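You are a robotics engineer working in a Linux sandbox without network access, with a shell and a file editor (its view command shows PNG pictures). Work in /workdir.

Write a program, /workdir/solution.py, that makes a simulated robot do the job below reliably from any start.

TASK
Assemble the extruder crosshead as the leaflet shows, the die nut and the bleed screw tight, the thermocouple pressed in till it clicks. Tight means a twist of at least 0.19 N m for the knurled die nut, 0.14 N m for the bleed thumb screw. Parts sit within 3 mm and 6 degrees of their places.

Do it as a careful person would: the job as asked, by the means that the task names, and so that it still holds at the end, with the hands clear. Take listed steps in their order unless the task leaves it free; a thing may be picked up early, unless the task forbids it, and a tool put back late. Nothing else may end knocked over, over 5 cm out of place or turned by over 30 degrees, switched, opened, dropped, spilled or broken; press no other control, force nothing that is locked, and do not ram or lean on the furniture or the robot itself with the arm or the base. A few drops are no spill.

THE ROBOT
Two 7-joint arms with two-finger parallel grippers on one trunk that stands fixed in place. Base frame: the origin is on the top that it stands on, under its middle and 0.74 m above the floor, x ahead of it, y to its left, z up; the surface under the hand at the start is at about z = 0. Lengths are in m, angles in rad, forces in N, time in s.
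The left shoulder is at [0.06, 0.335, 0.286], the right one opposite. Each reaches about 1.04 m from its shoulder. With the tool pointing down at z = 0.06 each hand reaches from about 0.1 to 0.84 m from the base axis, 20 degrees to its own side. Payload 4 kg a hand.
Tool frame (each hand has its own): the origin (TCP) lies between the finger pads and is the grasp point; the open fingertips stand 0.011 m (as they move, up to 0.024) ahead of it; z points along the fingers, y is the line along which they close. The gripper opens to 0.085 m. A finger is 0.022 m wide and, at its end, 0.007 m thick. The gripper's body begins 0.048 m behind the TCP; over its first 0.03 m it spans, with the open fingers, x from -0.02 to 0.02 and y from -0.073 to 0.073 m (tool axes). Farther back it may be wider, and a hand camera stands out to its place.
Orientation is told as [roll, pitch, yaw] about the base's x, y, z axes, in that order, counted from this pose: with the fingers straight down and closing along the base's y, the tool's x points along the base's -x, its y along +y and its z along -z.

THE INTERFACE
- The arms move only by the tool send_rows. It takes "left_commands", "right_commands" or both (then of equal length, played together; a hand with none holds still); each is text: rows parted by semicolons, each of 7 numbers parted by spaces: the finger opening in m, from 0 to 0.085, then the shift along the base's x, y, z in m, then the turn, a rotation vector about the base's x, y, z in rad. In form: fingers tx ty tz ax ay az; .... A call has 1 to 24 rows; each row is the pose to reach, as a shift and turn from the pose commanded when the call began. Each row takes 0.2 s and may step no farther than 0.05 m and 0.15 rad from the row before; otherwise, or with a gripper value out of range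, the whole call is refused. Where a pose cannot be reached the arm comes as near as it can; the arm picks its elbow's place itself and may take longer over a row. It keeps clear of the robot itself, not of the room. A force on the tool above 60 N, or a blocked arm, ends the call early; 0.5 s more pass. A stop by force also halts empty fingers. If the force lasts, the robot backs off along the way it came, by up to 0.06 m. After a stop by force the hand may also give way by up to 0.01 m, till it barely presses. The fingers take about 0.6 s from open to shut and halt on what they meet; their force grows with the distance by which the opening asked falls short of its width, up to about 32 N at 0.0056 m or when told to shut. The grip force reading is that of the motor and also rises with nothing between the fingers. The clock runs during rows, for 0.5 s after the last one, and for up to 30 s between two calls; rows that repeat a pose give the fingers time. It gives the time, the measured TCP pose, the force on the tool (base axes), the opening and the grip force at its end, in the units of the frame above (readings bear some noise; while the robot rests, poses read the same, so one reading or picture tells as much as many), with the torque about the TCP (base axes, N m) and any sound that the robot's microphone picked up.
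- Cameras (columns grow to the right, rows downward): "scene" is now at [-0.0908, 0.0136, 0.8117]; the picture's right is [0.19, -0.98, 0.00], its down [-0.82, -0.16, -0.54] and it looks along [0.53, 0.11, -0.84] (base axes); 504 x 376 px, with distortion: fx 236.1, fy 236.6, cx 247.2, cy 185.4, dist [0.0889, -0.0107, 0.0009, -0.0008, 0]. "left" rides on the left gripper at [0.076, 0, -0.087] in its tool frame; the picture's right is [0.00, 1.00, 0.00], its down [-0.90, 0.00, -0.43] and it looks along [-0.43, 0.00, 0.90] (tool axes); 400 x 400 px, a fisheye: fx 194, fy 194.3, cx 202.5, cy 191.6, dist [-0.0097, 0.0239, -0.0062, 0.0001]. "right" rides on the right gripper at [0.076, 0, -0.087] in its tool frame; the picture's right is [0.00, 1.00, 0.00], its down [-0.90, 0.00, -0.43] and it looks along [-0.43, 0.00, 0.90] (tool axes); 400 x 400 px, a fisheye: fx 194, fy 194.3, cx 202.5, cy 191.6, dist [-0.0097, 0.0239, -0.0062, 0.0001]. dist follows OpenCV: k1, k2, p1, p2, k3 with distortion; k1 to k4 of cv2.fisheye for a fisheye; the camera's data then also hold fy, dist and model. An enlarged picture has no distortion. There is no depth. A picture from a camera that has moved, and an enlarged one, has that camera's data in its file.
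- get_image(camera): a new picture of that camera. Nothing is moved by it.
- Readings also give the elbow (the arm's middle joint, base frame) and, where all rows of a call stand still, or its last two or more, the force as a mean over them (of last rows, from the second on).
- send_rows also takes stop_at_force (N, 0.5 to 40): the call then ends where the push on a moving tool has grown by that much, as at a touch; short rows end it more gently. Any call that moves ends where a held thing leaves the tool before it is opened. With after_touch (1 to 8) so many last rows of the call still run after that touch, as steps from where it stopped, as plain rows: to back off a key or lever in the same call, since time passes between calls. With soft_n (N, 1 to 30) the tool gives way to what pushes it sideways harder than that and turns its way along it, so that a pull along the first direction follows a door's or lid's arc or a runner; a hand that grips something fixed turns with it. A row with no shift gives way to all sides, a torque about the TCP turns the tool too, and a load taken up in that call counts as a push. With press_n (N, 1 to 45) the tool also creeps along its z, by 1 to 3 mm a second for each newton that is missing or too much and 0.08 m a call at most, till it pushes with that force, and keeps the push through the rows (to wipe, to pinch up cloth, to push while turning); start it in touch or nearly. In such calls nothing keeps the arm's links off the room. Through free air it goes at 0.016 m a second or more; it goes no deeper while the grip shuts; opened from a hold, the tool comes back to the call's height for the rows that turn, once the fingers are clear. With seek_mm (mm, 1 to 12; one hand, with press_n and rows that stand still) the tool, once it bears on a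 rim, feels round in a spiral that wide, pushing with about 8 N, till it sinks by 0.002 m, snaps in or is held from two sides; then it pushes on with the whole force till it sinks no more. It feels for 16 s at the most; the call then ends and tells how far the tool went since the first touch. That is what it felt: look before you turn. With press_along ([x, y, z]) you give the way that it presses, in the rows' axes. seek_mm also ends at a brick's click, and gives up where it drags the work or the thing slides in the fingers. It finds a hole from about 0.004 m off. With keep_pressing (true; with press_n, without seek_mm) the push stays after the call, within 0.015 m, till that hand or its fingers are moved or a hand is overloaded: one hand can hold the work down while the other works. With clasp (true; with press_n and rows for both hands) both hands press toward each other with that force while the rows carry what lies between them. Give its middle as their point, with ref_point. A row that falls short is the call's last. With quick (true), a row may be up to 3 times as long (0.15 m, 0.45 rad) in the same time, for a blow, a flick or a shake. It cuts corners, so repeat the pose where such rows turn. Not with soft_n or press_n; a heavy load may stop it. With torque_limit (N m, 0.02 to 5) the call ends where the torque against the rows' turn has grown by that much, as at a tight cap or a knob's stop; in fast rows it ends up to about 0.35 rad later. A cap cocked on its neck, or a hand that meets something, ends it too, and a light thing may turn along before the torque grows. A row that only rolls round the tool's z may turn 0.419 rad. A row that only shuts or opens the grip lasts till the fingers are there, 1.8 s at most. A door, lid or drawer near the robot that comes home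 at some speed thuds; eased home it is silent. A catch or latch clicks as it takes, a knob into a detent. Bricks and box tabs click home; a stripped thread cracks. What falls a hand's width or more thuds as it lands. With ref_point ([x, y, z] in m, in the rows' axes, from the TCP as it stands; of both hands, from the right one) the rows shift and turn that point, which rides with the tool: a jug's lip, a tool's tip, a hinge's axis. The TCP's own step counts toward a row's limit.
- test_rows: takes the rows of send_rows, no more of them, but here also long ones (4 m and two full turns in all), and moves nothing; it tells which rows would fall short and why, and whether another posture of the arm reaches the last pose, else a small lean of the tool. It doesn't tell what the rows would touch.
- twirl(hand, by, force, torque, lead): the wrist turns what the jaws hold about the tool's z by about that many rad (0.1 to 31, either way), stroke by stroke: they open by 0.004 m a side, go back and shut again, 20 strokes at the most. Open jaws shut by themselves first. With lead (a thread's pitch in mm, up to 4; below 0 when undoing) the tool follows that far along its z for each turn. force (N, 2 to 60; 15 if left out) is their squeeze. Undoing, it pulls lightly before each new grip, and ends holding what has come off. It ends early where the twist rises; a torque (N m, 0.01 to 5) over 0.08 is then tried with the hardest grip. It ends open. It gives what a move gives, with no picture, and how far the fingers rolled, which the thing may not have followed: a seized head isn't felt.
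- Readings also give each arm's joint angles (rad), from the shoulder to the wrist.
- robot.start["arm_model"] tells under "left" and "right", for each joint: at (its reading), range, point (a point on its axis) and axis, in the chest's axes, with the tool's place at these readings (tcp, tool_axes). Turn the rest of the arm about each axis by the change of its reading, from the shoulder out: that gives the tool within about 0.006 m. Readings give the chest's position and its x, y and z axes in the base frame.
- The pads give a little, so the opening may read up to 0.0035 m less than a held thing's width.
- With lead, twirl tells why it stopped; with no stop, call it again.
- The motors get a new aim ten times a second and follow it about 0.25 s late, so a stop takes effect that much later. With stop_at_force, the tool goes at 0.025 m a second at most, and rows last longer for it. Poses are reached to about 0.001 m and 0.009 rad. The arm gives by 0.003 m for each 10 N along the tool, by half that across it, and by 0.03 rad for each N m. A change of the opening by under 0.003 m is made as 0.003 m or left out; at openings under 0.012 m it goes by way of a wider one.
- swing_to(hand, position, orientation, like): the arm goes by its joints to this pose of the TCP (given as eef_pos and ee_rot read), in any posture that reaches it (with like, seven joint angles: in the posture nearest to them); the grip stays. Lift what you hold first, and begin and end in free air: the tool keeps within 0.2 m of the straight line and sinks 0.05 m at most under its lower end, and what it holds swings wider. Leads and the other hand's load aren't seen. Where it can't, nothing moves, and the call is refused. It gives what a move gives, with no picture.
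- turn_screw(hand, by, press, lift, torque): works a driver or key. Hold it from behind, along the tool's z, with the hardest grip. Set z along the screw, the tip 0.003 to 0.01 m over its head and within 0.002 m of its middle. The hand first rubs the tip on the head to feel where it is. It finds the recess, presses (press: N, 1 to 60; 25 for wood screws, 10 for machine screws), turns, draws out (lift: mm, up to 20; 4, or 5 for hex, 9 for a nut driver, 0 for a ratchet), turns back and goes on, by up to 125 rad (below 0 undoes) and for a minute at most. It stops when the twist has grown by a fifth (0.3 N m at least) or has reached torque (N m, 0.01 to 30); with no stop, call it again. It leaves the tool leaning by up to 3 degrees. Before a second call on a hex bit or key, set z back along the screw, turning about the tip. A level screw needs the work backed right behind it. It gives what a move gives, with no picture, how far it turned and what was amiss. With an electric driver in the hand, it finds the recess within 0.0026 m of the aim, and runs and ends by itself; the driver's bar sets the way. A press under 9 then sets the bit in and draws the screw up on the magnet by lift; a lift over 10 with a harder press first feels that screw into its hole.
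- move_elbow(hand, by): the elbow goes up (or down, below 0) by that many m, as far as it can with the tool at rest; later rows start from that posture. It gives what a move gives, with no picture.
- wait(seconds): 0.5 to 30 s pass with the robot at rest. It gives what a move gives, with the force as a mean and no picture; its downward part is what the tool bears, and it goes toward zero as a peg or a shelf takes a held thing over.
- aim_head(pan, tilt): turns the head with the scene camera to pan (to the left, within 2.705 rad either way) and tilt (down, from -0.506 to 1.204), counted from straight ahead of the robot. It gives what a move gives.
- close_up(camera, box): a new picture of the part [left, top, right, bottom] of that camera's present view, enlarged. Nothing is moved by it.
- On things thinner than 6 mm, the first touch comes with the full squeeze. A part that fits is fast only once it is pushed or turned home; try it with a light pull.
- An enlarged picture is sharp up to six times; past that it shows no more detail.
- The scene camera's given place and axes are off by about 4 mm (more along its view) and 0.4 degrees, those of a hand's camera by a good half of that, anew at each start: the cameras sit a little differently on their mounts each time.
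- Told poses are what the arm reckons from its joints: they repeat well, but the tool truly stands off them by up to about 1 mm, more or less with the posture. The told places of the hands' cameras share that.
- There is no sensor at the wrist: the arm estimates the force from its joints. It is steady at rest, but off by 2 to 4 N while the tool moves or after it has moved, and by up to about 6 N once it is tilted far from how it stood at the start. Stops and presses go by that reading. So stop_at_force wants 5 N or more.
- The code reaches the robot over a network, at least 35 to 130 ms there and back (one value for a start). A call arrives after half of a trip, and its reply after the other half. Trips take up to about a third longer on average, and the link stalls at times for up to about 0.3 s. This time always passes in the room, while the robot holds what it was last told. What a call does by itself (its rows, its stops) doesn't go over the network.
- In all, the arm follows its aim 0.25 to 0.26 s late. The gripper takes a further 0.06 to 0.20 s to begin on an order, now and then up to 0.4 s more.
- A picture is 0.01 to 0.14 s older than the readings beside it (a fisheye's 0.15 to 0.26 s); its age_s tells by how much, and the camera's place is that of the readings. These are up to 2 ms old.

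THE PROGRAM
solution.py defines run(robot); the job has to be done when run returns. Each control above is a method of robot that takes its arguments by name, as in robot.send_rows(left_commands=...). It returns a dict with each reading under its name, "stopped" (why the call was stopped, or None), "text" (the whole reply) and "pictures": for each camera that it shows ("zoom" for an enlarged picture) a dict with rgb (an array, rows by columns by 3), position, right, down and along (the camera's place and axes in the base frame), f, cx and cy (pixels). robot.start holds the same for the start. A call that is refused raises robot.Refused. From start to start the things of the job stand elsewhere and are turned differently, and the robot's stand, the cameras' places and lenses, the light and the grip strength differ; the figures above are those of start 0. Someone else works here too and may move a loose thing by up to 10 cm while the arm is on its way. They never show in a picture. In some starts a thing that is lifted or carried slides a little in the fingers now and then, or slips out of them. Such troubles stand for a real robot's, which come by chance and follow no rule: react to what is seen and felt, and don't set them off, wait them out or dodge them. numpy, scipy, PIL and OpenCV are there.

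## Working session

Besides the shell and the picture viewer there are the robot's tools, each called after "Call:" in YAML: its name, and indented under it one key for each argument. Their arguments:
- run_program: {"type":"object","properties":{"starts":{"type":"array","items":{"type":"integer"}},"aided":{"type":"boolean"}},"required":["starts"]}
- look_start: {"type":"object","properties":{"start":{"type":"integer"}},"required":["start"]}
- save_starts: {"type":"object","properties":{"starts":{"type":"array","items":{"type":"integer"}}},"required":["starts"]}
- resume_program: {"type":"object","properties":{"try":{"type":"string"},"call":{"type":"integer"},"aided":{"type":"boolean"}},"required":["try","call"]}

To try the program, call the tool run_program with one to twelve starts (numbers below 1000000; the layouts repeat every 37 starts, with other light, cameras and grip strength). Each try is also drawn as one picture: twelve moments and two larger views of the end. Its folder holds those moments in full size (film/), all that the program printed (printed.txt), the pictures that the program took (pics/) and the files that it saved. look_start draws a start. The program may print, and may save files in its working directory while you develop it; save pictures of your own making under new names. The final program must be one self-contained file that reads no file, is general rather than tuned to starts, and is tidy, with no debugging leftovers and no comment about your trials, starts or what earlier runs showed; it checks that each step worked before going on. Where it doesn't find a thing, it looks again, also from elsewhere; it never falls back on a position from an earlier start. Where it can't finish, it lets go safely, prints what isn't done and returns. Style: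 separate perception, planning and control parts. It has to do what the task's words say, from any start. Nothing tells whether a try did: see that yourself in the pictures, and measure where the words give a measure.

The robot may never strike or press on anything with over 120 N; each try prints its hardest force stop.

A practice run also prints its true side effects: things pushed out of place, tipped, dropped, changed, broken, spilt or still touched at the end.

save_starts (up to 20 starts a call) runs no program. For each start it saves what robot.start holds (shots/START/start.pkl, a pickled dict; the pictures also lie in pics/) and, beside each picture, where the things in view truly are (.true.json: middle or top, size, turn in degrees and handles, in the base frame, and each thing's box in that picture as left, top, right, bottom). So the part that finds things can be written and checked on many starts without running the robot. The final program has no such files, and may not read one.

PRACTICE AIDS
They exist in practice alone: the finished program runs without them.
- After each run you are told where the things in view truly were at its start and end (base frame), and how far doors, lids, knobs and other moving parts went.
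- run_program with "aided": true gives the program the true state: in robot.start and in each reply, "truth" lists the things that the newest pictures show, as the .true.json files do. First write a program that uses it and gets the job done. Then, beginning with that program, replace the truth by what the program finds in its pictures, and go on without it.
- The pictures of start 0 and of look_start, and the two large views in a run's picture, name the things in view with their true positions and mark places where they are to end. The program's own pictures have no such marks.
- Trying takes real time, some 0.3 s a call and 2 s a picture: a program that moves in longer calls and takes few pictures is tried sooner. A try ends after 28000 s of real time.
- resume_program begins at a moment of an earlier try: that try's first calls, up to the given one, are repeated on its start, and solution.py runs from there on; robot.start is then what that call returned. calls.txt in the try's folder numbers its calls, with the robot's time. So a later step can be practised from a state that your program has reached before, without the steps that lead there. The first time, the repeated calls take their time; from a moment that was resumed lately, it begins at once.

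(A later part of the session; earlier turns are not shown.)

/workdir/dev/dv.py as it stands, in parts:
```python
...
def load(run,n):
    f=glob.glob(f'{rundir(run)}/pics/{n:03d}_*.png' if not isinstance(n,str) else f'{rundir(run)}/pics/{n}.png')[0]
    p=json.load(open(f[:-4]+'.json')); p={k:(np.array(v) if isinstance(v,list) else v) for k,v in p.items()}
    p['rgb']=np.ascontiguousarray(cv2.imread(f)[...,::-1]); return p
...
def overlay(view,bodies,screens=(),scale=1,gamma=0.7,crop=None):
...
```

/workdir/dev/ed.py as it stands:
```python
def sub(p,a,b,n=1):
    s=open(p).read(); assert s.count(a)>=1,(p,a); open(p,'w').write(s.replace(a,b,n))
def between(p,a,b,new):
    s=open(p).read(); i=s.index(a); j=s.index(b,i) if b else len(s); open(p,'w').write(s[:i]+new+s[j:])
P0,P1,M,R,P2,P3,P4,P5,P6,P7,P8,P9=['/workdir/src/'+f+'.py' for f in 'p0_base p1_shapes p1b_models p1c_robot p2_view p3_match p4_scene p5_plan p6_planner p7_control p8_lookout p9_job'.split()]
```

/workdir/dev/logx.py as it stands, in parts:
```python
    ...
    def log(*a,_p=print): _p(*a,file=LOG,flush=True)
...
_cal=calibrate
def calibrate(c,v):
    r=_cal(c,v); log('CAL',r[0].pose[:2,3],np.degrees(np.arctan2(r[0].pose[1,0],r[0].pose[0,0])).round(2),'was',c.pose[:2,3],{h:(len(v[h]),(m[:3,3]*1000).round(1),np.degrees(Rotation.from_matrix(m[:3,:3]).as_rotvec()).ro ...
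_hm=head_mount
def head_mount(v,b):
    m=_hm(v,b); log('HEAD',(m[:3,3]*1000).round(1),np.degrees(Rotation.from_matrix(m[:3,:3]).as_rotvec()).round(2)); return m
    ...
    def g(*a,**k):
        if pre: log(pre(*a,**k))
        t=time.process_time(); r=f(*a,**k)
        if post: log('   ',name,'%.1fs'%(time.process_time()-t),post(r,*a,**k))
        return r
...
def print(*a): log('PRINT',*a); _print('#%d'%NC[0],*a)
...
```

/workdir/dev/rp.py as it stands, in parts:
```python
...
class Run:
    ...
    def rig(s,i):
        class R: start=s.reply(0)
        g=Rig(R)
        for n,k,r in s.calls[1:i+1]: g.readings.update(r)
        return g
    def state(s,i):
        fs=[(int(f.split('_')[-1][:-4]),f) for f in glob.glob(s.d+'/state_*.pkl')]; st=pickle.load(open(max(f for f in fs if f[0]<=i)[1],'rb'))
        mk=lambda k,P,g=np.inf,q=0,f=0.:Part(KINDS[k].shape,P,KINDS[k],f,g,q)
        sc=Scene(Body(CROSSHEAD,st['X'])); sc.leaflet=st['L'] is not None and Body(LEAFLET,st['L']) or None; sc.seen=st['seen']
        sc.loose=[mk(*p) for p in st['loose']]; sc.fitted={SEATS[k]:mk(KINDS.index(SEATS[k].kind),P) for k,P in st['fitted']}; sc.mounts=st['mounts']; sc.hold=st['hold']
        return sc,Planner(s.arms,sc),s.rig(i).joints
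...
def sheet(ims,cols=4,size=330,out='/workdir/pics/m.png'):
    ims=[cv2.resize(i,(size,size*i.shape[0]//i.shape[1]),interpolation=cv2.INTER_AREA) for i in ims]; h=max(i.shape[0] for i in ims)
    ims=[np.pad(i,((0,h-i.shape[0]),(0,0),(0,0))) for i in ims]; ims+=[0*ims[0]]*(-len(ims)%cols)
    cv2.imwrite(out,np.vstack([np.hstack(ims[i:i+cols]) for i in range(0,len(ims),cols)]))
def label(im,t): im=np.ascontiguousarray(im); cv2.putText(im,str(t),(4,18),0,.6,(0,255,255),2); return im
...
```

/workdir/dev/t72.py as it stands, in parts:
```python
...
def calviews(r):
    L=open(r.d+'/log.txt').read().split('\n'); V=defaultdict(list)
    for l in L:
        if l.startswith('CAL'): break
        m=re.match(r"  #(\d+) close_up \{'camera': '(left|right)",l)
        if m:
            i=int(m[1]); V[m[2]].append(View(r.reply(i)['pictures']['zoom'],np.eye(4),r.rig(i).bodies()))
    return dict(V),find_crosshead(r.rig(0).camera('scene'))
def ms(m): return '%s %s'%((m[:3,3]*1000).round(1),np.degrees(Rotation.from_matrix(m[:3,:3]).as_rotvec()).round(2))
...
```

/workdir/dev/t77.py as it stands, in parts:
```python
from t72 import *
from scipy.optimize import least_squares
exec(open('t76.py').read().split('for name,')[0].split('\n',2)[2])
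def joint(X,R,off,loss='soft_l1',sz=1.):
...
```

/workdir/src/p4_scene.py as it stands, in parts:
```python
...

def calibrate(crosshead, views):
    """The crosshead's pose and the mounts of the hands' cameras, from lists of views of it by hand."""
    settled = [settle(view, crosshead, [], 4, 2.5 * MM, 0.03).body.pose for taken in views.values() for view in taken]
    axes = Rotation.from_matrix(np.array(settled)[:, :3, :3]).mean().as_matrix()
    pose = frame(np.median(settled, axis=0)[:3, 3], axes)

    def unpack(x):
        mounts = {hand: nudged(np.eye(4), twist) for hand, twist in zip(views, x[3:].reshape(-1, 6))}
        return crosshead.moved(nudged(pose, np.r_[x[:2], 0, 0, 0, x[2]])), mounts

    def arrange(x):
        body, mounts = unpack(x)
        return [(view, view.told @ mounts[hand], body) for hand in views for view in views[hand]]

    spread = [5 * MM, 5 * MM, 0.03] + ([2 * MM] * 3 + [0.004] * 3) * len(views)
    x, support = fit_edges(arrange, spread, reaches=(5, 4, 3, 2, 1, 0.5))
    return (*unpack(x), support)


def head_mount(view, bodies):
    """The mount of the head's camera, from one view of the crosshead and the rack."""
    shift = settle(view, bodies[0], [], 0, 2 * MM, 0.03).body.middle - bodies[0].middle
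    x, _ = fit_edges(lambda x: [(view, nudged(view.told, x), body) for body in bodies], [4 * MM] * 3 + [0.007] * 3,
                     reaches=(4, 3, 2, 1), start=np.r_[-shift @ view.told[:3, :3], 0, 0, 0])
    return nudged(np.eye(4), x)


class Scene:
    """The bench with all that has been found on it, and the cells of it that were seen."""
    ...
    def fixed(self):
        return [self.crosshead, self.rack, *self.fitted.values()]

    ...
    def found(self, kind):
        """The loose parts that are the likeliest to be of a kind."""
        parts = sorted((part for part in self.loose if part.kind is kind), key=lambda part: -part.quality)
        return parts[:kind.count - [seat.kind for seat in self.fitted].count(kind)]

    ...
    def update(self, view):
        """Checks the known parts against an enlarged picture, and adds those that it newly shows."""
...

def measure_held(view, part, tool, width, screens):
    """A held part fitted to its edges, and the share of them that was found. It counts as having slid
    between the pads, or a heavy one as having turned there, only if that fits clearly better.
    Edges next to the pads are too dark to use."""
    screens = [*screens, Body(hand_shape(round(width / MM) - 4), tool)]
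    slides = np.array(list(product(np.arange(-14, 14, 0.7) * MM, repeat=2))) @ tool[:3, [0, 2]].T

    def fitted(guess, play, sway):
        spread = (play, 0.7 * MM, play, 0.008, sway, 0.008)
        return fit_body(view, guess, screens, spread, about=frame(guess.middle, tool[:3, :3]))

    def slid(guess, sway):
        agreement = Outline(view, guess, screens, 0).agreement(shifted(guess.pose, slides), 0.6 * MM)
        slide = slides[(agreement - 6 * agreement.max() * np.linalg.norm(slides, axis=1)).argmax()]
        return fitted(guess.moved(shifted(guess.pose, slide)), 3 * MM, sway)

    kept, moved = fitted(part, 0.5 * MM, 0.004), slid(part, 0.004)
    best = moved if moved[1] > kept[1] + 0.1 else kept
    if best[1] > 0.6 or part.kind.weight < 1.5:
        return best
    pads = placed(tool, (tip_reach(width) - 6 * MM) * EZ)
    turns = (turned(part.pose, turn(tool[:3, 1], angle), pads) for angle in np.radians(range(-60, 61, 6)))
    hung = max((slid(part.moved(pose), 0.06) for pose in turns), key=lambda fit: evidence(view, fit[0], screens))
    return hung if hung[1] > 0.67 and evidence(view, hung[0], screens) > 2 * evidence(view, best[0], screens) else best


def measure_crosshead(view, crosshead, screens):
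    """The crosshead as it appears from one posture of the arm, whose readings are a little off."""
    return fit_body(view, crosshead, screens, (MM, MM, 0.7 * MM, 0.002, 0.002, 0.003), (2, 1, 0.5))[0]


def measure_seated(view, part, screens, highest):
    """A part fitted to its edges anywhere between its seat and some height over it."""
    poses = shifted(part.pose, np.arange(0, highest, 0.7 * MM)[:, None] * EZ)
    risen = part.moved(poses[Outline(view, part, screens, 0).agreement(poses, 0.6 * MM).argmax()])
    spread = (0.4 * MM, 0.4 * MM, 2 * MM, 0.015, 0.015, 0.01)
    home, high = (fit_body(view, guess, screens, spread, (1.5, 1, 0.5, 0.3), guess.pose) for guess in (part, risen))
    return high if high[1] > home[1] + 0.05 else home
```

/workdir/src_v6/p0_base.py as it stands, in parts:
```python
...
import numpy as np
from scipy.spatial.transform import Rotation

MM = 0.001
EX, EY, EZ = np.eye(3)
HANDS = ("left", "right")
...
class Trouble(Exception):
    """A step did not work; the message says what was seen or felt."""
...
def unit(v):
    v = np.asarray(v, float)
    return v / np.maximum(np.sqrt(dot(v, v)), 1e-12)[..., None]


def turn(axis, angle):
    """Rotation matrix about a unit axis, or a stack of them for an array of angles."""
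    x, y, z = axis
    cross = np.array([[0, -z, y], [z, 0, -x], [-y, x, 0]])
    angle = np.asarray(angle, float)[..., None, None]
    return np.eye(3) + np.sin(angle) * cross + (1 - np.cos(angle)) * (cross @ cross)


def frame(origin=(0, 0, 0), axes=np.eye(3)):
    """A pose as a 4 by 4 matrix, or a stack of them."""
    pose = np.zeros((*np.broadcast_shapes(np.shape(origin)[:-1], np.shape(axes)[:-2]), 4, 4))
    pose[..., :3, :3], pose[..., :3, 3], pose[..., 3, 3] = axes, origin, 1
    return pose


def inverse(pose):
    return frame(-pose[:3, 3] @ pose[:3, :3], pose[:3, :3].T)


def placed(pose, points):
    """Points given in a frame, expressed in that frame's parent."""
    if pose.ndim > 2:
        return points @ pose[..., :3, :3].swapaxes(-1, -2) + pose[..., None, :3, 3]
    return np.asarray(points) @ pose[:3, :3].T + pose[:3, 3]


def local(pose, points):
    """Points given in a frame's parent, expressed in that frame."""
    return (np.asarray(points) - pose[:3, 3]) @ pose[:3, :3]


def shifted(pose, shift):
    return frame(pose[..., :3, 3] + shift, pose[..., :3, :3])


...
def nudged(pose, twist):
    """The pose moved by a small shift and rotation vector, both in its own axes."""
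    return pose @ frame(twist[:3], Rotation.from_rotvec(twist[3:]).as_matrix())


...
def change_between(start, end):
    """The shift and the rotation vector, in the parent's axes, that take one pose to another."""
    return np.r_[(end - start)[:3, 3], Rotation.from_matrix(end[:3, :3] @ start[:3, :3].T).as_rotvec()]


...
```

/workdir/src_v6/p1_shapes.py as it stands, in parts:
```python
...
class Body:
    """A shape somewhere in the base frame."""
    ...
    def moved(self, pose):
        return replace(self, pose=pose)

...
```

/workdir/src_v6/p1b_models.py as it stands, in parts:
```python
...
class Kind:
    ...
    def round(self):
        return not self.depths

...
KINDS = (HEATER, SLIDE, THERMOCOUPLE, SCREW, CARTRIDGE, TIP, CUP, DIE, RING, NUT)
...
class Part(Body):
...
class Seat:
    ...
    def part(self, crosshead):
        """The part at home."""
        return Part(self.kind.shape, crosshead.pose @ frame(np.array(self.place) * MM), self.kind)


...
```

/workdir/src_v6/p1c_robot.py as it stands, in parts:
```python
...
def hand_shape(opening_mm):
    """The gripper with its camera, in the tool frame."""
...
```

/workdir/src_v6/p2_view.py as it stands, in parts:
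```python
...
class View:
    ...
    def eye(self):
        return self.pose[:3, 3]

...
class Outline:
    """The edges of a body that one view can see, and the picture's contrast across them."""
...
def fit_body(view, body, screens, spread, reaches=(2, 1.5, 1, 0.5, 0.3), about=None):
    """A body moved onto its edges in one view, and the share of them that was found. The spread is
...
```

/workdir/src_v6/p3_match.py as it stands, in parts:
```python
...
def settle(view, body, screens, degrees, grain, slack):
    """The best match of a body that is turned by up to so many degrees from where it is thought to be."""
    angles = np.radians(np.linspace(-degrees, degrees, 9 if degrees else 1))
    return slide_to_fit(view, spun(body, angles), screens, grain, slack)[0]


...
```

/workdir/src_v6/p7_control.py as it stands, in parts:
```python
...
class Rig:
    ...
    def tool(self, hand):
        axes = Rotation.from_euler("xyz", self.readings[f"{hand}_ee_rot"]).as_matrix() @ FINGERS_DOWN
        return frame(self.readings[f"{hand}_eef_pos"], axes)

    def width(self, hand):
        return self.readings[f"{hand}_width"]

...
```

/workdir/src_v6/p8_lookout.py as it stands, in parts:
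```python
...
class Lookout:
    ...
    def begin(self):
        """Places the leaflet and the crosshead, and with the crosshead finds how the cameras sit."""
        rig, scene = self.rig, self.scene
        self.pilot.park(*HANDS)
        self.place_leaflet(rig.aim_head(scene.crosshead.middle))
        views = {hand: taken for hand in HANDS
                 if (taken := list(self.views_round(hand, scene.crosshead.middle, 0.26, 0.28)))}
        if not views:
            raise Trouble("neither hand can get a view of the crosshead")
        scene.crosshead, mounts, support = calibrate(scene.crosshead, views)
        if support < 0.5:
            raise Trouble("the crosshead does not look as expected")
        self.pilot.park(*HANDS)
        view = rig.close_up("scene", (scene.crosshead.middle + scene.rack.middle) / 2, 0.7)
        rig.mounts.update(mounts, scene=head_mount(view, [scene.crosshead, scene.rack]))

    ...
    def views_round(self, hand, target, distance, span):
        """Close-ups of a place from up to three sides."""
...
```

```bash
cd /workdir/dev; python3 - <<'E'
from ed import *
sub(P0,'from scipy.spatial.transform import Rotation','from scipy.optimize import least_squares\nfrom scipy.spatial.transform import Rotation')
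between(P4,'def calibrate(','def head_mount','''def calibrate(crosshead, views):
    """The crosshead and the mounts of the hands' cameras that best explain how it appears in lists of
    views by hand. Each arm may stand a little off its readings."""
    middle, sights = frame(0.05 * EZ), []
    for hand, view in ((hand, view) for hand in views for view in views[hand]):
        rough = settle(view, crosshead, [], 4, 2.5 * MM, 0.03).body
        body, support = fit_body(view, rough, [], (5 * MM,) * 3 + (0.006, 0.006, 0.015), (4, 3, 2, 1, 0.5))
        sights += [(hand, view.told, inverse(view.told) @ body.pose @ middle)] * int(support > 0.5)
    if len(sights) < 2:
        raise Trouble("the crosshead does not look as expected")
    spread = np.array([0.05, 0.05, 0.1] + 2 * (3 * [2.2 * MM] + 3 * [0.003] + 3 * [0.8 * MM]))
    sureness = np.array([0.3 * MM, 0.3 * MM, 0.6 * MM, 0.004, 0.004, 0.002])

    def unpack(x):
        x = x * spread
        return nudged(crosshead.pose, np.r_[x[:2], 0, 0, 0, x[2]]), dict(zip(HANDS, x[3:].reshape(2, 9)))

    def misfits(x):
        pose, errors = unpack(x)
        cameras = (shifted(nudged(told, errors[hand][:6]), errors[hand][6:]) for hand, told, _ in sights)
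        changes = [change_between(sight[2], inverse(camera) @ pose @ middle) for sight, camera in zip(sights, cameras)]
        return np.r_[(changes / sureness).ravel(), x]

    pose, errors = unpack(least_squares(misfits, np.zeros(len(spread)), loss="soft_l1").x)
    return crosshead.moved(pose), {hand: nudged(np.eye(4), errors[hand][:6]) for hand in HANDS}


''')
sub(P8,'''        views = {hand: taken for hand in HANDS
                 if (taken := list(self.views_round(hand, scene.crosshead.middle, 0.26, 0.28)))}
        if not views:
            raise Trouble("neither hand can get a view of the crosshead")
        scene.crosshead, mounts, support = calibrate(scene.crosshead, views)
        if support < 0.5:
            raise Trouble("the crosshead does not look as expected")
''','''        views = {hand: list(self.views_round(hand, scene.crosshead.middle, 0.26, 0.28)) for hand in HANDS}
        scene.crosshead, mounts = calibrate(scene.crosshead, views)
''')
between(P4,'def measure_held(','    kept, moved = ','''def likeliest(view, body, screens, poses, reluctance=0):
    """A body at whichever of some nearby poses suits a view's edges best; with some reluctance, those
    that are farther off count for less."""
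    agreement = Outline(view, body, screens, 0).agreement(poses, 0.6 * MM)
    distances = np.linalg.norm((poses - body.pose)[:, :3, 3], axis=1)
    return body.moved(poses[(agreement - reluctance * agreement.max() * distances).argmax()])


def slides(axes, reach):
    """A grid of shifts along two axes."""
    return np.array(list(product(np.arange(-reach, reach, 0.7 * MM), repeat=2))) @ axes.T


def measure_held(view, part, tool, width, screens):
    """A held part fitted to its edges, and the share of them that was found. It counts as having slid
    between the pads, or a heavy one as having turned there, only if that fits clearly better.
    Edges next to the pads are too dark to use."""
    screens = [*screens, Body(hand_shape(round(width / MM) - 4), tool)]

    def fitted(guess, play, sway):
        spread = (play, 0.7 * MM, play, 0.008, sway, 0.008)
        return fit_body(view, guess, screens, spread, about=frame(guess.middle, tool[:3, :3]))

    def slid(guess, sway):
        poses = shifted(guess.pose, slides(tool[:3, [0, 2]], 14 * MM))
        return fitted(likeliest(view, guess, screens, poses, 6), 3 * MM, sway)

''')
between(P4,'def measure_crosshead(',None,'''def measure_crosshead(view, crosshead, screens):
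    """The crosshead as it appears from one posture of the arm, whose readings are a little off."""
    guess = likeliest(view, crosshead, screens, shifted(crosshead.pose, slides(view.pose[:3, :2], 7 * MM)), 15)
    return fit_body(view, guess, screens, (MM, MM, MM, 0.002, 0.002, 0.004), (2, 1, 0.5))[0]


def measure_seated(view, part, screens, highest):
    """A part fitted to its edges anywhere between its seat and some height over it, and the share of
    them that was found. It counts as standing high, or cocked, only if that fits clearly better."""
    rises = np.arange(0, highest, 0.7 * MM)[:, None] * EZ

    def fitted(poses, play, sway):
        guess = likeliest(view, part, screens, poses)
        return fit_body(view, guess, screens, (play, play, 2 * MM, sway, sway, 0.01), (1.5, 1, 0.5, 0.3), guess.pose)

    home, high = (fitted(shifted(part.pose, shifts), 0.4 * MM, 0.015) for shifts in (rises[:1], rises))
    best = high if high[1] > home[1] + 0.05 else home
    if best[1] > 0.65:
        return best
    tilts = (turn((np.cos(way), np.sin(way), 0), angle) @ part.pose[:3, :3]
             for way in np.radians(range(0, 360, 20)) for angle in (0.12, 0.18, 0.24, 0.3))
    cocked = fitted(np.concatenate([frame(part.pose[:3, 3] + rises[::2], axes) for axes in tilts]), 1.5 * MM, 0.05)
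    return cocked if cocked[1] > max(best[1] + 0.2, 0.6) else best
''')
E
sed -i "s/,{h:(len(v\[h\]),(m\[:3,3\]\*1000).round(1),np.degrees(Rotation.from_matrix(m\[:3,:3\]).as_rotvec()).round(2)) for h,m in r\[1\].items()},r\[2\]); return r/,{h:(len(v[h]),(m[:3,3]*1000).round(1),np.degrees(Rotation.from_matrix(m[:3,:3]).as_rotvec()).round(2)) for h,m in r[1].items()}); return r/" logx.py; grep -n "CAL" logx.py | cut -c1-300
cat > t78.py <<'E'
"""new calibration for recorded runs -> cal.pkl"""
from t72 import *
out={}
for name in sys.argv[1:]:
    r=Run(name); V,X=calviews(r); t=time.time(); Y,M=calibrate(X,V); out[name]=(Y.pose,M)
    print(name[4:],'%.0fs'%(time.time()-t),(Y.pose[:2,3]*1000).round(1),np.degrees(np.arctan2(Y.pose[1,0],Y.pose[0,0])).round(2),*[ms(m) for h,m in M.items()])
pickle.dump(out,open('cal.pkl','wb'))
E
export OMP_NUM_THREADS=1 OPENBLAS_NUM_THREADS=1; python3 t78.py $(ls ../runs | grep "^01[45]")
```

```text
46:    r=_cal(c,v); log('CAL',r[0].pose[:2,3],np.degrees(np.arctan2(r[0].pose[1,0],r[0].pose[0,0])).round(2),'was',c.pose[:2,3],{h:(len(v[h]),(m[:3,3]*1000).round(1),np.degrees(Rotation.from_matrix(m[:3,:3]).as_rotvec()).round(2)) for h,m in r[1].items()}); return r
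start15 3s [249.6 240.2] -89.98 [ 0.2 -0.8  0.6] [ 0.06  0.02 -0.05] [2.1 2.1 3.6] [0.   0.07 0.07]
start28 3s [200.6 -60.2] -89.8 [ 0.8  0.1 -5.1] [ 0.03  0.06 -0.05] [ 1.1  3.7 -2.2] [-0.    0.    0.08]
start33 2s [345.9 206.1] -135.1 [ 3.6 -1.8 -0.7] [0.27 0.04 0.03] [-0.3  0.2  1.6] [ 0.06  0.1  -0.  ]
start35 2s [200.3  40.2] -90.04 [ 0.3  2.2 -7.7] [0.09 0.03 0.06] [0.3 2.4 1.6] [ 0.05  0.05 -0.02]
start36 3s [ 199.1 -209.7] -90.11 [-0.2  1.9  2.7] [ 0.03 -0.02  0.07] [ 0.7  1.3 -2.6] [ 0.02  0.06 -0.03]
start40 2s [199.9 190.6] -90.09 [ 1.4 -1.3 -0.7] [ 0.09  0.1  -0.01] [ 1.2 -0.9 -0.3] [0.06 0.02 0.05]
start49 3s [ 149.9 -159.9] -89.88 [ 1.  -0.6 -0.4] [ 0.02  0.12 -0.09] [-0.8  0.8 -1.4] [-0.02 -0.06  0.11]
start50 2s [540.   50.5] 179.91 [0.3 0.6 5.9] [0.13 0.07 0.  ] [ 3.4  1.5 -3.9] [-0.08  0.11  0.01]
start51 2s [249.5 -60.1] -90.02 [ 0.4 -0.5 -0.9] [ 0.    0.01 -0.05] [ 0.1  3.4 -0.5] [ 0.07 -0.02  0.04]
start58 2s [539.8  50.9] 179.93 [ 2.2  0.1 -3.5] [0.06 0.03 0.06] [ 0.6 -0.5 -4.8] [-0.01  0.1  -0.04]
start10 2s [250.7 -59.5] -90.02 [ 1.2 -0.6 -3.3] [0.03 0.06 0.08] [-0.1  0.3 -0.8] [ 0.09 -0.02 -0.05]
start11 2s [249.6 -61.3] -89.85 [-1.1  0.2  1.9] [ 0.08 -0.07  0.02] [-0.6  1.   1.5] [ 0.02  0.06 -0.04]
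start16 3s [ 250.2 -160.2] -89.99 [0.  1.  3.3] [-0.02 -0.03 -0.03] [ 0.7 -0.1 -1.8] [-0.03  0.05 -0.02]
start31 2s [539.7  50.7] -179.92 [1.7 1.7 3.3] [0.01 0.12 0.1 ] [-0.1  1.9 -0.7] [-0.07  0.08 -0.03]
start34 3s [346.8 205.2] -135.02 [ 3.1  1.6 -3.2] [0.18 0.1  0.03] [-0.5  1.   0.4] [-0.07 -0.04  0.01]
start65 2s [200.4 -60.5] -89.99 [-3.3  1.   1.6] [ 0.06 -0.04 -0.1 ] [ 2.1  1.  -1.3] [ 0.12 -0.1   0.03]
start72 2s [200.2  40.2] -89.99 [ 0.6  3.5 -0.9] [ 0.08 -0.08  0.28] [-0.  -0.2  0.5] [ 0.06  0.03 -0.25]
start73 2s [ 199.9 -210.4] -90.17 [-0.4 -3.1 -4.1] [0.1  0.01 0.18] [-0.5  0.3  4.1] [-0.06  0.12 -0.1 ]
start8 3s [ 249.5 -159.3] -90.16 [ 1.8 -0.3  1.7] [0.16 0.11 0.06] [-0.5  1.2 -2.1] [ 0.04 -0.04 -0.07]
start86 3s [ 150.1 -160.1] -89.61 [-0.3  2.6 -2.6] [ 0.03  0.   -0.25] [ 0.9 -0.9 -0.2] [0.08 0.03 0.24]
start88 2s [249.9 -60.3] -90.04 [-1.5  1.3 -0.2] [ 0.04 -0.03 -0.03] [ 0.5  0.1 -4.9] [ 0.06 -0.04  0.05]
start9 2s [ 250.3 -160. ] -90.03 [ 1.6  0.7 -1.3] [ 0.02 -0.01  0.05] [0.3 0.5 1.9] [ 0.06  0.   -0.1 ]
```

```bash
cd /workdir/dev; export OMP_NUM_THREADS=1 OPENBLAS_NUM_THREADS=1; cat > t79.py <<'E'
"""aim errors against truth, old and new"""
from t72 import *
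CAL=pickle.load(open('cal.pkl','rb')); D=pickle.load(open('xviews.pkl','rb'))
def old_x(view, crosshead, screens): return fit_body(view, crosshead, screens, (MM, MM, 0.7 * MM, 0.002, 0.002, 0.003), (2, 1, 0.5))[0]
E=[]
for name in sys.argv[1:]:
    r=Run(name); L=open(r.d+'/log.txt').read().split('\n'); ids=[]
    for k,l in enumerate(L[:-6]):
        m=re.match(r"  #(\d+) close_up \{'camera': '(left|right)",l)
        if m and 'measure_held' in L[k+1] and 'measure_crosshead' in L[k+2] and 'lower' in L[k+4]+L[k+5]: ids.append((int(m[1]),m[2]))
    for i,h in ids:
        sc,_,_=r.state(i); g=r.rig(i); tool=g.tool(h); K=KINDS[sc.hold[1]]; part=Part(K.shape,tool@inverse(sc.hold[2]),K)
        T=[np.array(t['centre']) for t in r.calls[i][2].get('truth',[]) if 'centre' in t]
        if not T: continue
        t=min(T,key=lambda t:np.linalg.norm(t-part.middle))
        if np.linalg.norm(t-part.middle)>.012: continue
        true=t-D[name][0][:3,3]; row=[]
        for new in (0,1):
            v=r.view(i); X=sc.crosshead; p=part
            if new:
                old=v.pose; v.pose=v.told@CAL[name][1][h]; X=X.moved(CAL[name][0]); p=part.moved(shifted(part.pose,placed(v.pose@inverse(old),part.middle)-part.middle))
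            fit=[s.part(X) for s in sc.fitted]
            p,sup=measure_held(v,p,tool,sc.hold[3],[X,*fit]); Y=(measure_crosshead if new else old_x)(v,X,[p,*fit])
            c=local(X.pose,p.middle); c[2]=.06
            e=(p.middle-placed(Y.pose,c))-(true+D[name][0][:3,3]-placed(D[name][0],c)); row.append(e*1000)
        dip=np.degrees(np.arcsin(-unit(part.middle-v.eye)[2])); E.append((K.name,dip,*row))
        if max(np.linalg.norm(x[:2]) for x in row)>1.6: print(name[4:],i,K.name,'dip %.0f'%dip,row[0].round(1),row[1].round(1),'sup %.2f'%sup)
for lo,hi in ((55,91),(30,55),(-90,30)):
    S=[e for e in E if lo<=e[1]<hi]
    if S: print(lo,hi,len(S),*['rms %.2f z %.2f'%(np.sqrt(np.mean([(e[k][:2]**2).sum() for e in S])),np.sqrt(np.mean([e[k][2]**2 for e in S]))) for k in (2,3)])
E
time python3 t79.py $(ls ../runs | grep "^01[45]")
```

```text
start15 276 bleed screw dip 42 [-1.3  1.1 -0.5] [-1.3  1.  -0.5] sup 0.84
start33 179 thermocouple dip 0 [ 0.3 -3.3 -0.4] [ 0.3 -4.4 -0.4] sup 0.70
start33 247 thermocouple dip 14 [1.4 1.1 0.7] [1.3 1.2 0.7] sup 0.65
start33 274 thermocouple dip 13 [ 1.7 -1.6 -0.4] [ 1.9 -1.7 -0.3] sup 0.70
start33 295 bleed screw dip 43 [ 0.3  1.6 -1.3] [ 0.   0.1 -0.3] sup 0.74
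start35 167 thermocouple dip 65 [-0.9  1.5 -3.9] [-1.   1.8 -4.1] sup 0.62
start36 142 screen slide dip 58 [-3.   0.7  5.2] [0.1 0.8 6. ] sup 0.87
start50 280 flow cartridge dip 62 [-0.9  1.9 -1.1] [ 11.8 -10.5   7.1] sup 0.43
start51 191 thermocouple dip 15 [2.4 0.6 0.5] [2.3 0.6 0.4] sup 0.76
start58 193 thermocouple dip 0 [-1.1  0.7 -0.4] [-1.6  1.3 -0.5] sup 0.87
start58 247 thermocouple dip 0 [-1.4 -0.9 -0.4] [-1.3 -1.  -0.5] sup 0.87
start10 182 thermocouple dip 14 [ 2.9 -0.4 -0.1] [ 2.9 -0.4 -0.1] sup 0.82
start10 314 guide tip dip 57 [-0.7 -3.2 -6.3] [-0.7 -3.3 -6.5] sup 0.66
start31 234 thermocouple dip 16 [-1.1 -1.2  0.2] [-0.7 -1.  -0. ] sup 0.86
start72 387 thrust ring dip 43 [ 1.5  0.8 -2.3] [ 1.4  0.8 -2.3] sup 0.93
start8 204 thermocouple dip 79 [ 0.2 -1.4  0.2] [-0.9 -1.6  0.7] sup 0.61
start8 232 bleed screw dip 70 [0.8 1.4 1.8] [0.7 1.3 1.5] sup 0.90
start8 384 guide tip dip 56 [-2.4  2.1 -7.5] [-2.7  2.7 -7.8] sup 0.63
start8 405 die cup dip 69 [ 1.6 -0.4  0.2] [ 0.2  0.4 -0.5] sup 0.91
start8 424 extrusion die dip 70 [ 2.1 -1.7  0.5] [ 0.2 -0.1 -0.8] sup 0.92
start86 90 cartridge heater dip 45 [-1.1 -5.9 -0.8] [-0.9 -1.1 -1. ] sup 0.85
start86 236 screen slide dip 58 [-0.8 -5.   4.3] [-0.5 -0.6  4.6] sup 0.85
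start86 563 die cup dip 26 [-1.4 -5.7  0.8] [-1.1 -1.2 -1.4] sup 0.82
start88 191 thermocouple dip 14 [2.7 0.2 0.8] [3.  0.2 0.7] sup 0.76
start88 251 thermocouple dip 1 [ 1.8 -2.5 -0.9] [ 1.7 -2.2 -0.9] sup 0.74
start88 438 guide tip dip 58 [-2.9  2.1 -5.9] [-2.8  2.1 -5.9] sup 0.76
55 91 176 rms 0.96 z 2.01 rms 1.46 z 2.09
30 55 52 rms 1.17 z 1.17 rms 0.83 z 1.20
-90 30 28 rms 1.99 z 1.17 rms 1.80 z 1.19
real	3m0.825s
user	2m58.405s
sys	0m2.561s
```

```bash
cd /workdir; for s in 10 8 88; do awk '/===== guide tip/{f=1} /===== die cup/{f=0} f' runs/015_start$s/log.txt | grep "measure\|leg\|lower" | cut -c1-120; echo; done; awk '/===== flow cart/{f=1} /===== guide/{f=0} f' runs/014_start50/log.txt | grep "measure\|leg\|lower" | cut -c1-120; cd dev; export OMP_NUM_THREADS=1 OPENBLAS_NUM_THREADS=1; cat > t80.py <<'E'
from t72 import *
ims=[]
for a in sys.argv[1:]:
    name,i=a.split(':'); i=int(i); r=Run(name); sc,_,_=r.state(i); g=r.rig(i); h=sc.hold[0]; tool=g.tool(h); K=KINDS[sc.hold[1]]; part=Part(K.shape,tool@inverse(sc.hold[2]),K)
    v=r.view(i); p,sup=measure_held(v,part,tool,sc.hold[3],sc.fixed()); Y=measure_crosshead(v,sc.crosshead,[p,*sc.fitted.values()])
    print(a,sup,(p.middle-part.middle)*1000,ms(inverse(sc.crosshead.pose)@Y.pose))
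    ims.append(label(overlay(v,[p,Y],[p,*sc.fitted.values(),Body(hand_shape(round(sc.hold[3]/MM)-4),tool)],scale=2),a[4:]))
sheet(ims,2,700)
E
python3 t80.py 015_start10:314 015_start88:438 014_start50:280 015_start88:191
```

```text
    leg 0.5s tip[364 164  20] t0 q2.22 left pitch 0 w16 lvl 23 lean 0 cost 2.6 to seat
    measure 0.1s tip[365 164  20] t0 q2.22 [ 0.7 -0.2  0. ]/[ 0. -0.  0.] sup 0.89
    measure 0.1s tip[366 164  20] t0 q2.22 [ 0.7 -0.3  0.1]/[ 0.  0. -0.] sup 0.82
    measure_held 0.2s [-3.3 -0.1  6.3]/[ 0. -0. -0.] sup 0.79
    measure_held 0.1s [0.5 0.3 0.3]/[0. 0. 0.] sup 0.76
    measure_crosshead 0.1s [-0.2  0.6  0.6]/[-0. -0. -0.]
    measure_held 0.1s [-0.  -0.1 -0. ]/[-0.  0.  0.] sup 0.68
    measure_crosshead 0.1s [0.  0.7 0.7]/[-0. -0. -0.]
    lower 0.5s guide tip [-0.  -2.5 -4.5]
    measure_crosshead 0.1s [0.2 0.4 0.6]/[-0.  0. -0.]
    measure_seated 0.1s guide tip [ 0.   0.2 -0. ]/[-0.4  0.1  0. ] sup 0.94

    leg 1.5s tip[79 11 20] t0 q2.10 right pitch 30 w16 lvl 20 lean 30 cost 2.2 to tip[390  -9  20] t0 q0.00
    measure 0.1s tip[76 11 20] t0 q2.10 [-2.5 -0.2  0.1]/[-0.  0.  0.] sup 0.90
    measure 0.2s tip[75 10 21] t0 q2.10 [-0.9 -0.3  0.3]/[-0. -0. -0.] sup 0.68
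    measure_held 0.1s [ 0.5 -0.1  0.3]/[-0.  0.  0.] sup 0.93
    measure_held 0.1s [0.1 0.2 0. ]/[ 0.  0. -0.] sup 0.90
    leg 0.3s tip[389  -9  20] t0 q1.00 left pitch 0 w16 lvl 23 lean 0 cost 2.5 to seat
    measure 0.1s tip[391 -11  20] t0 q2.32 [ 0.3  0.3 -0. ]/[0. 0. 0.] sup 0.92
    measure 0.2s tip[391 -11  20] t0 q2.32 [-0.2 -0.4  0.1]/[ 0. -0. -0.] sup 0.77
    measure_held 0.1s [-0.2 -0.6 -0.1]/[-0. -0.  0.] sup 0.69
    measure_held 0.1s [-3.7 -0.1  6.1]/[ 0. -0.  0.] sup 0.69
    measure_crosshead 0.1s [0.7 2.1 0.3]/[-0.   0.1  0.1]
    lower 0.2s guide tip None
    measure_held 0.1s [0.1 0.1 0. ]/[ 0. -0. -0.] sup 0.68
    measure_crosshead 0.1s [0.6 1.6 0. ]/[0.  0.1 0.1]
    measure_held 0.1s [ 0.   0.4 -0. ]/[0. 0. 0.] sup 0.68
    measure_crosshead 0.1s [1.  1.4 0.3]/[0.1 0.1 0.1]
    lower 0.4s guide tip [ 0.9 -0.2 12.5]
      | stopped in row 3 (left hand): it sank and bears again, or is held from two sides; the commanded pose is now the 
    measure_crosshead 0.1s [0.9 0.6 0.2]/[-0.  0.  0.]
    measure_seated 0.1s guide tip [-0.1  0.1 -0.1]/[-0.3 -0.2  0. ] sup 0.55

    leg 0.3s tip[323 371  20] t0 q2.25 left pitch 0 w16 lvl 23 lean 0 cost 3.6 to seat
    measure 0.1s tip[324 370  20] t0 q2.25 [ 1.2 -0.9 -0. ]/[-0.  0.  0.] sup 0.92
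    measure 0.2s tip[324 368  20] t0 q2.25 [-0.1 -1.1  0.2]/[ 0. -0. -0.] sup 0.79
    measure_held 0.1s [-2.5 -0.3  6. ]/[-0.1  0.  -0. ] sup 0.82
    measure_held 0.1s [0.4 0.1 0.2]/[ 0.  0. -0.] sup 0.79
    measure_crosshead 0.1s [ 0.1 -0.4 -0. ]/[0. 0. 0.]
    measure_held 0.2s [ 0.1 -0.1  0. ]/[-0.  0. -0.] sup 0.77
    measure_crosshead 0.1s [-0.  -0.5  0. ]/[0. 0. 0.]
    lower 0.5s guide tip [ 0.2 -0.4 13.4]
      | stopped in row 3 (left hand): it sank and bears again, or is held from two sides; the commanded pose is now the 
    measure_crosshead 0.1s [-0.3 -0.4 -0.2]/[-0.  0.  0.]
    measure_seated 0.1s guide tip [-0.1 -0.1  0.5]/[ 0.1 -0.1  0. ] sup 0.94

    leg 3.8s cart[484 130  34] t0 q1.17 right pitch 0 w30 lvl 60 lean 0 cost 1.7 to seat
    measure 0.1s cart[483 128  34] t0 q1.17 [-0.5 -1.5 -0. ]/[-0.  0.  0.] sup 0.82
    measure 0.1s cart[483 128  34] t0 q1.17 [-0.   0.1 -0.3]/[0. 0. 0.] sup 0.80
    measure_held 0.2s [0.5 0.6 0.4]/[ 0.3 -0.1 -0. ] sup 0.91
    measure_held 0.1s [0.3 0.1 0.2]/[-0. -0. -0.] sup 0.29
    measure_crosshead 0.1s [ 1.6  1.  -0.3]/[-0.  0. -0.]
    measure_held 0.2s [0.2 0.1 0.1]/[-0.1 -0.  -0. ] sup 0.34
    measure_crosshead 0.1s [ 1.5  1.2 -0.3]/[-0.  0.  0.]
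    lower 0.5s flow cartridge [ 0.6 -0.6 54.9]
    measure_held 0.2s [-0.3  0.2 -0.1]/[-0.1 -0.1 -0. ] sup 0.40
    measure_crosshead 0.1s [ 1.5  1.2 -0.3]/[-0.  0. -0.]
    measure_held 0.2s [-14.4   0.2 -11.3]/[ 0.1 -0.  -0. ] sup 0.36
    leg 2.1s cart[310  51  34] t0 q1.00 right pitch 0 w30 lvl 60 lean 0 cost 1.6 to seat
    measure 0.1s cart[306  54  34] t0 q1.75 [ 1.1 -0.1 -0. ]/[0. 0. 0.] sup 0.80
    measure 0.1s cart[306  53  34] t0 q1.75 [-0.  -0.  -0.3]/[ 0.  -0.   0.1] sup 0.73
    measure_held 0.2s [1.  0.5 0.8]/[ 0.2 -0.1 -0. ] sup 0.90
    measure_held 0.1s [-0.2  0.4  0. ]/[-0.1  0.1  0. ] sup 0.92
    measure_crosshead 0.1s [ 1.7  0.8 -0.4]/[-0.  0.  0.]
    measure_held 0.1s [ 0.2 -0.1  0.2]/[0.1 0.1 0. ] sup 0.92
    measure_crosshead 0.1s [ 1.8  0.7 -0.6]/[-0.  0. -0.]
    lower 0.4s flow cartridge [ 0.7 -0.4 -0.3]
    measure_crosshead 0.1s [ 1.7  1.  -0.2]/[-0.  0. -0.]
    measure_seated 0.1s flow cartridge [-0.   0.  -0.6]/[-0.1 -0.1  0. ] sup 0.78
015_start10:314 0.6811594202898551 [-0.0693 -0.0148  0.0446] [-0.   0.7  0.8] [ 0.   -0.   -0.04]
015_start88:438 0.7727272727272727 [ 0.1185  0.0201 -0.0021] [-0.  -0.5  0. ] [0.02 0.02 0.02]
014_start50:280 0.6978723404255319 [-7.5819  7.0159  0.5813] [ 1.6  1.2 -0.4] [-0.04  0.02  0.01]
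015_start88:191 0.8505747126436781 [-0.464   0.2084  0.4083] [0.1 0.2 1.1] [-0.02 -0.01  0.03]
```

View /workdir/pics/m.png

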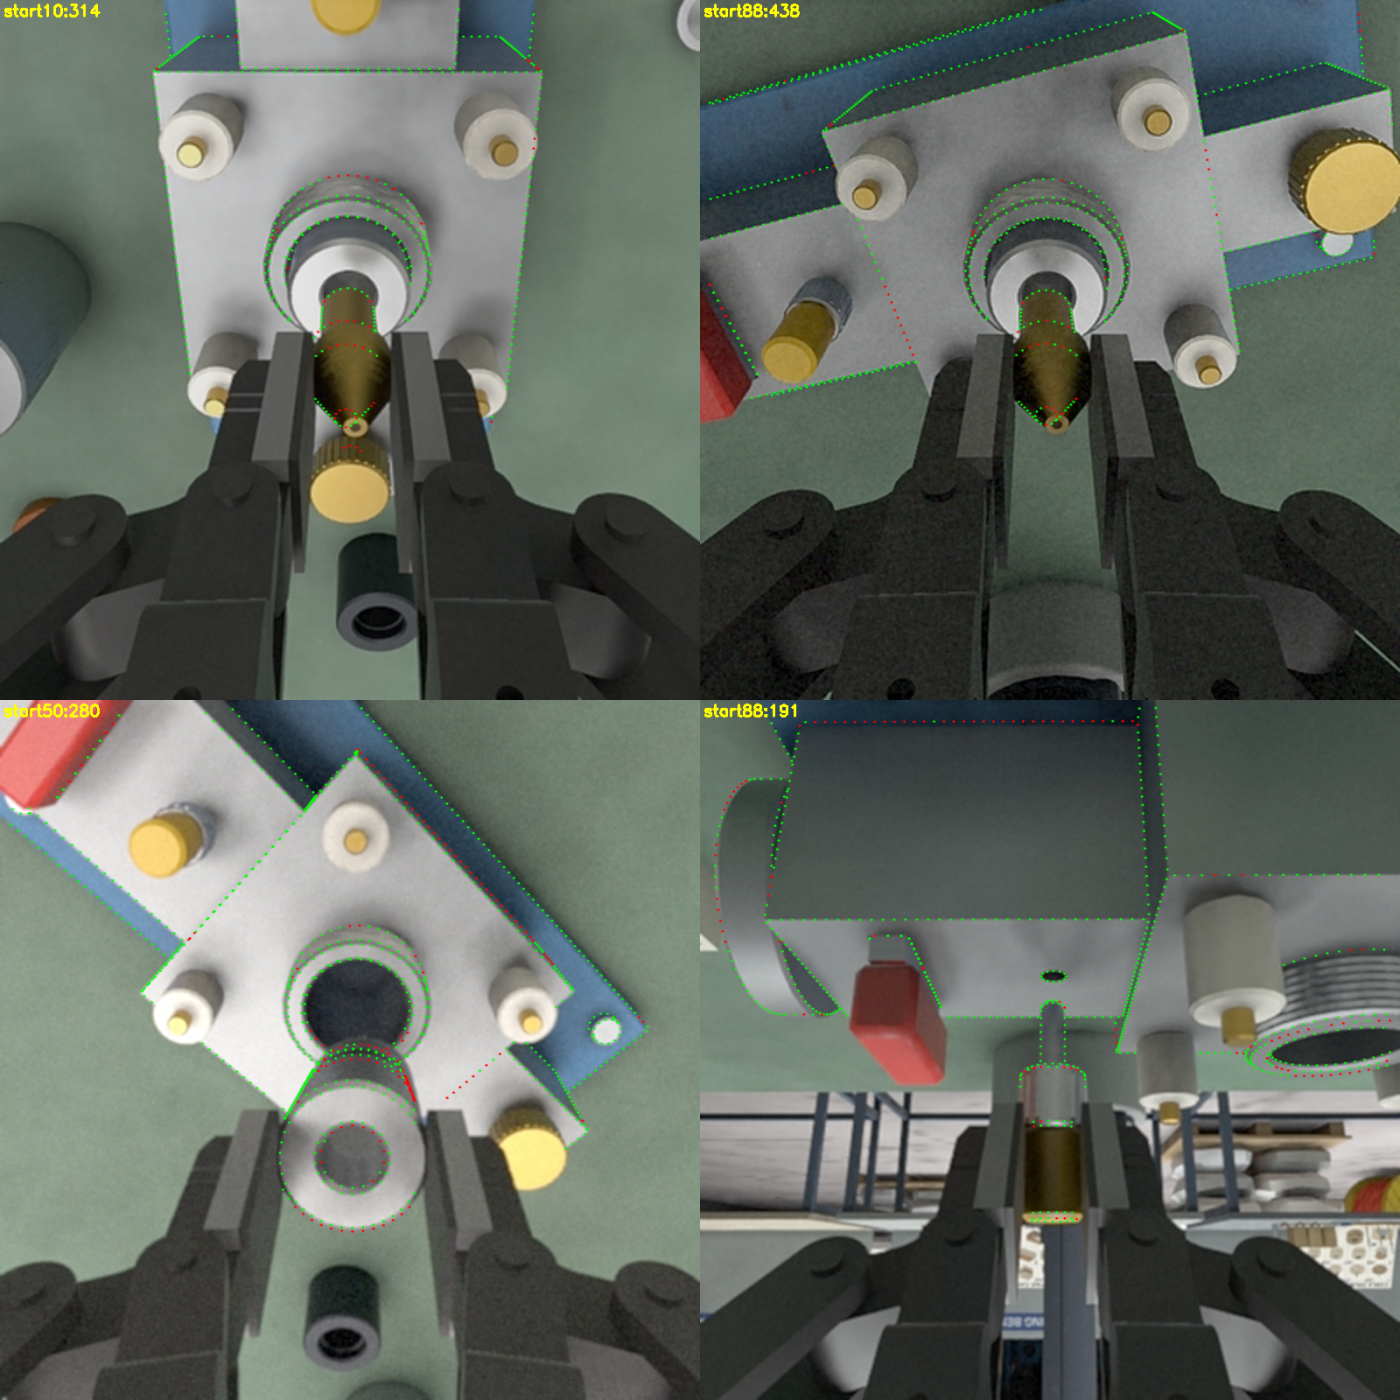

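```bash
cd /workdir/dev; export OMP_NUM_THREADS=1 OPENBLAS_NUM_THREADS=1; cat > t81.py <<'E'
"""true motion of held parts in the tool frame, from the shutting of the fingers on"""
from t72 import *
N=0
for name in sys.argv[1:]:
    r=Run(name); g=r.rig(0); ref=None; 
    for i,(n,k,rep) in enumerate(r.calls[1:],1):
        g.readings.update(rep); T=[t for t in rep.get('truth',[]) if 'centre' in t and t['name']!='leaflet']
        h='left' if 'left_commands' in k else 'right' if 'right_commands' in k else None
        if h:
            rows=k[h+'_commands'].split(';'); op=float(rows[0].split()[0])
            if op>0: ref=None if ref and ref[0]==h else ref
            elif not ref and len(rows)==2 and g.width(h)>.003 and T:
                t=min(T,key=lambda t:np.linalg.norm(np.array(t['centre'])-g.tool(h)[:3,3])); p=local(g.tool(h),t['centre'])
                if np.linalg.norm(p)<.07: ref=[h,t['name'],p,i]; N+=1
            if 'stop_at_force' in k and rep['stopped'] and ref: ref=None
        if ref and T and i>ref[3]:
            h=ref[0]; C=[t for t in T if t['name']==ref[1]]
            if not C or g.width(h)<.003: continue
            t=min(C,key=lambda t:np.linalg.norm(np.array(t['centre'])-g.tool(h)[:3,3])); p=local(g.tool(h),t['centre']); d=p-ref[2]
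            if .002<np.linalg.norm(d)<.04:
                print(name[4:],i,n,ref[1],'tool',(d*1000).round(1),'world',(g.tool(h)[:3,:3]@d*1000).round(1),'down in tool',(-g.tool(h)[2,:3]).round(1),'tilt',t['tilt']); ref[2]=p
print(N)
E
python3 t81.py $(ls ../runs | grep "^01[45]")
```

```text
start28 112 swing_to cartridge heater tool [ 1.5 -1.1 -0.7] world [ 1.3  1.5 -0.1] down in tool [0.5 0.  0.9] tilt 0
start28 150 swing_to screen slide tool [-0.3  0.2  2.3] world [-0.2  0.3 -2.3] down in tool [-0. -0.  1.] tilt 0
start28 201 swing_to yellow thermocouple tool [-2.9  0.3  0.5] world [-2.3 -1.8 -0.1] down in tool [-0.  -0.8  0.6] tilt 67
start28 247 send_rows yellow thermocouple tool [-4.8  1.3 -6.2] world [-5.1 -3.5  5. ] down in tool [ 0.4 -0.9  0.3] tilt 106
start36 395 send_rows flow cartridge tool [ 1.7 -1.5  3.8] world [-0.3 -1.2 -4.3] down in tool [ 0.1 -0.4  0.9] tilt 57
start36 398 swing_to flow cartridge tool [2.4 1.3 2.6] world [-1.6  0.3 -3.5] down in tool [ 0.5 -0.   0.9] tilt 68
start36 443 send_rows flow cartridge tool [22.3 -0.3 16.5] world [  8.2  -7.7 -25.4] down in tool [0.5 0.  0.9] tilt 38
start36 445 swing_to flow cartridge tool [3.3 0.9 0.4] world [-2.6  0.7 -2.1] down in tool [0.5 0.1 0.9] tilt 38
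start36 450 send_rows flow cartridge tool [-5.  -0.4  0.3] world [ 1.7 -1.5 -4.5] down in tool [-0.9 -0.   0.5] tilt 46
start36 458 swing_to flow cartridge tool [-2.5 -0.7 -1.4] world [-0.7 -2.5 -1.5] down in tool [-0.9  0.   0.5] tilt 41
start50 275 swing_to flow cartridge tool [-10.2   1.1  -1.3] world [-4.6  8.9 -2.5] down in tool [-0.3  0.6  0.8] tilt 34
start10 388 send_rows knurled die nut tool [ 1.3 -0.5  1.5] world [ 0.6  1.2 -1.5] down in tool [0. 0. 1.] tilt 1
start11 135 send_rows screen slide tool [-0.8  1.4  1.3] world [ 1.4 -0.8 -1.3] down in tool [-0. -0.  1.] tilt 0
start11 184 swing_to bleed thumb screw tool [ 0.2 -0.9  2.1] world [ 0.2 -0.1 -2.3] down in tool [ 0.  -0.5  0.9] tilt 38
start11 369 swing_to knurled die nut tool [ 1.  -0.3  2. ] world [ 0.9 -0.8 -2. ] down in tool [ 0.4 -0.6  0.7] tilt 48
start16 179 swing_to yellow thermocouple tool [-2.5  0.2 -3.6] world [-2.9  2.2 -2.5] down in tool [-0.7  0.7 -0.2] tilt 52
start31 72 swing_to cartridge heater tool [-0.1 -0.4  2.2] world [-0.   0.4 -2.2] down in tool [-0.  0.  1.] tilt 0
start31 404 send_rows flow cartridge tool [-0.4  0.1  2.5] world [-0.1  0.4 -2.5] down in tool [-0. -0.  1.] tilt 1
start31 426 send_rows guide tip tool [-2.   0.7 -7.8] world [-0.7 -0.1  8.1] down in tool [ 0.3 -0.   1. ] tilt 0
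start65 188 swing_to bleed thumb screw tool [-0.6 -1.3  1.7] world [ 0.  -0.3 -2.1] down in tool [-0.1 -0.6  0.8] tilt 48
start72 195 swing_to bleed thumb screw tool [-2.1  0.5  0.1] world [-2.1 -0.6 -0.4] down in tool [0.  0.7 0.7] tilt 120
start72 196 swing_to bleed thumb screw tool [0.1 2.  0.3] world [-2.   0.1 -0.2] down in tool [ 0.7 -0.   0.7] tilt 90
start8 174 swing_to yellow thermocouple tool [-2.1  2.4 -0.4] world [ 0.3 -3.1  0.5] down in tool [ 0.1 -0.   1. ] tilt 93
start86 559 swing_to die cup tool [2.4 0.9 1.2] world [ 1.5  0.8 -2.2] down in tool [ 0.5 -0.   0.9] tilt 0
start88 186 swing_to yellow thermocouple tool [ 2.2 -0.   0.9] world [1.7 1.  1.2] down in tool [-0.7  0.5  0.4] tilt 103
start88 248 send_rows yellow thermocouple tool [ 2.4 -0.3 -0. ] world [ 1.1 -0.6 -2.1] down in tool [0.9 0.  0.5] tilt 2
326
```

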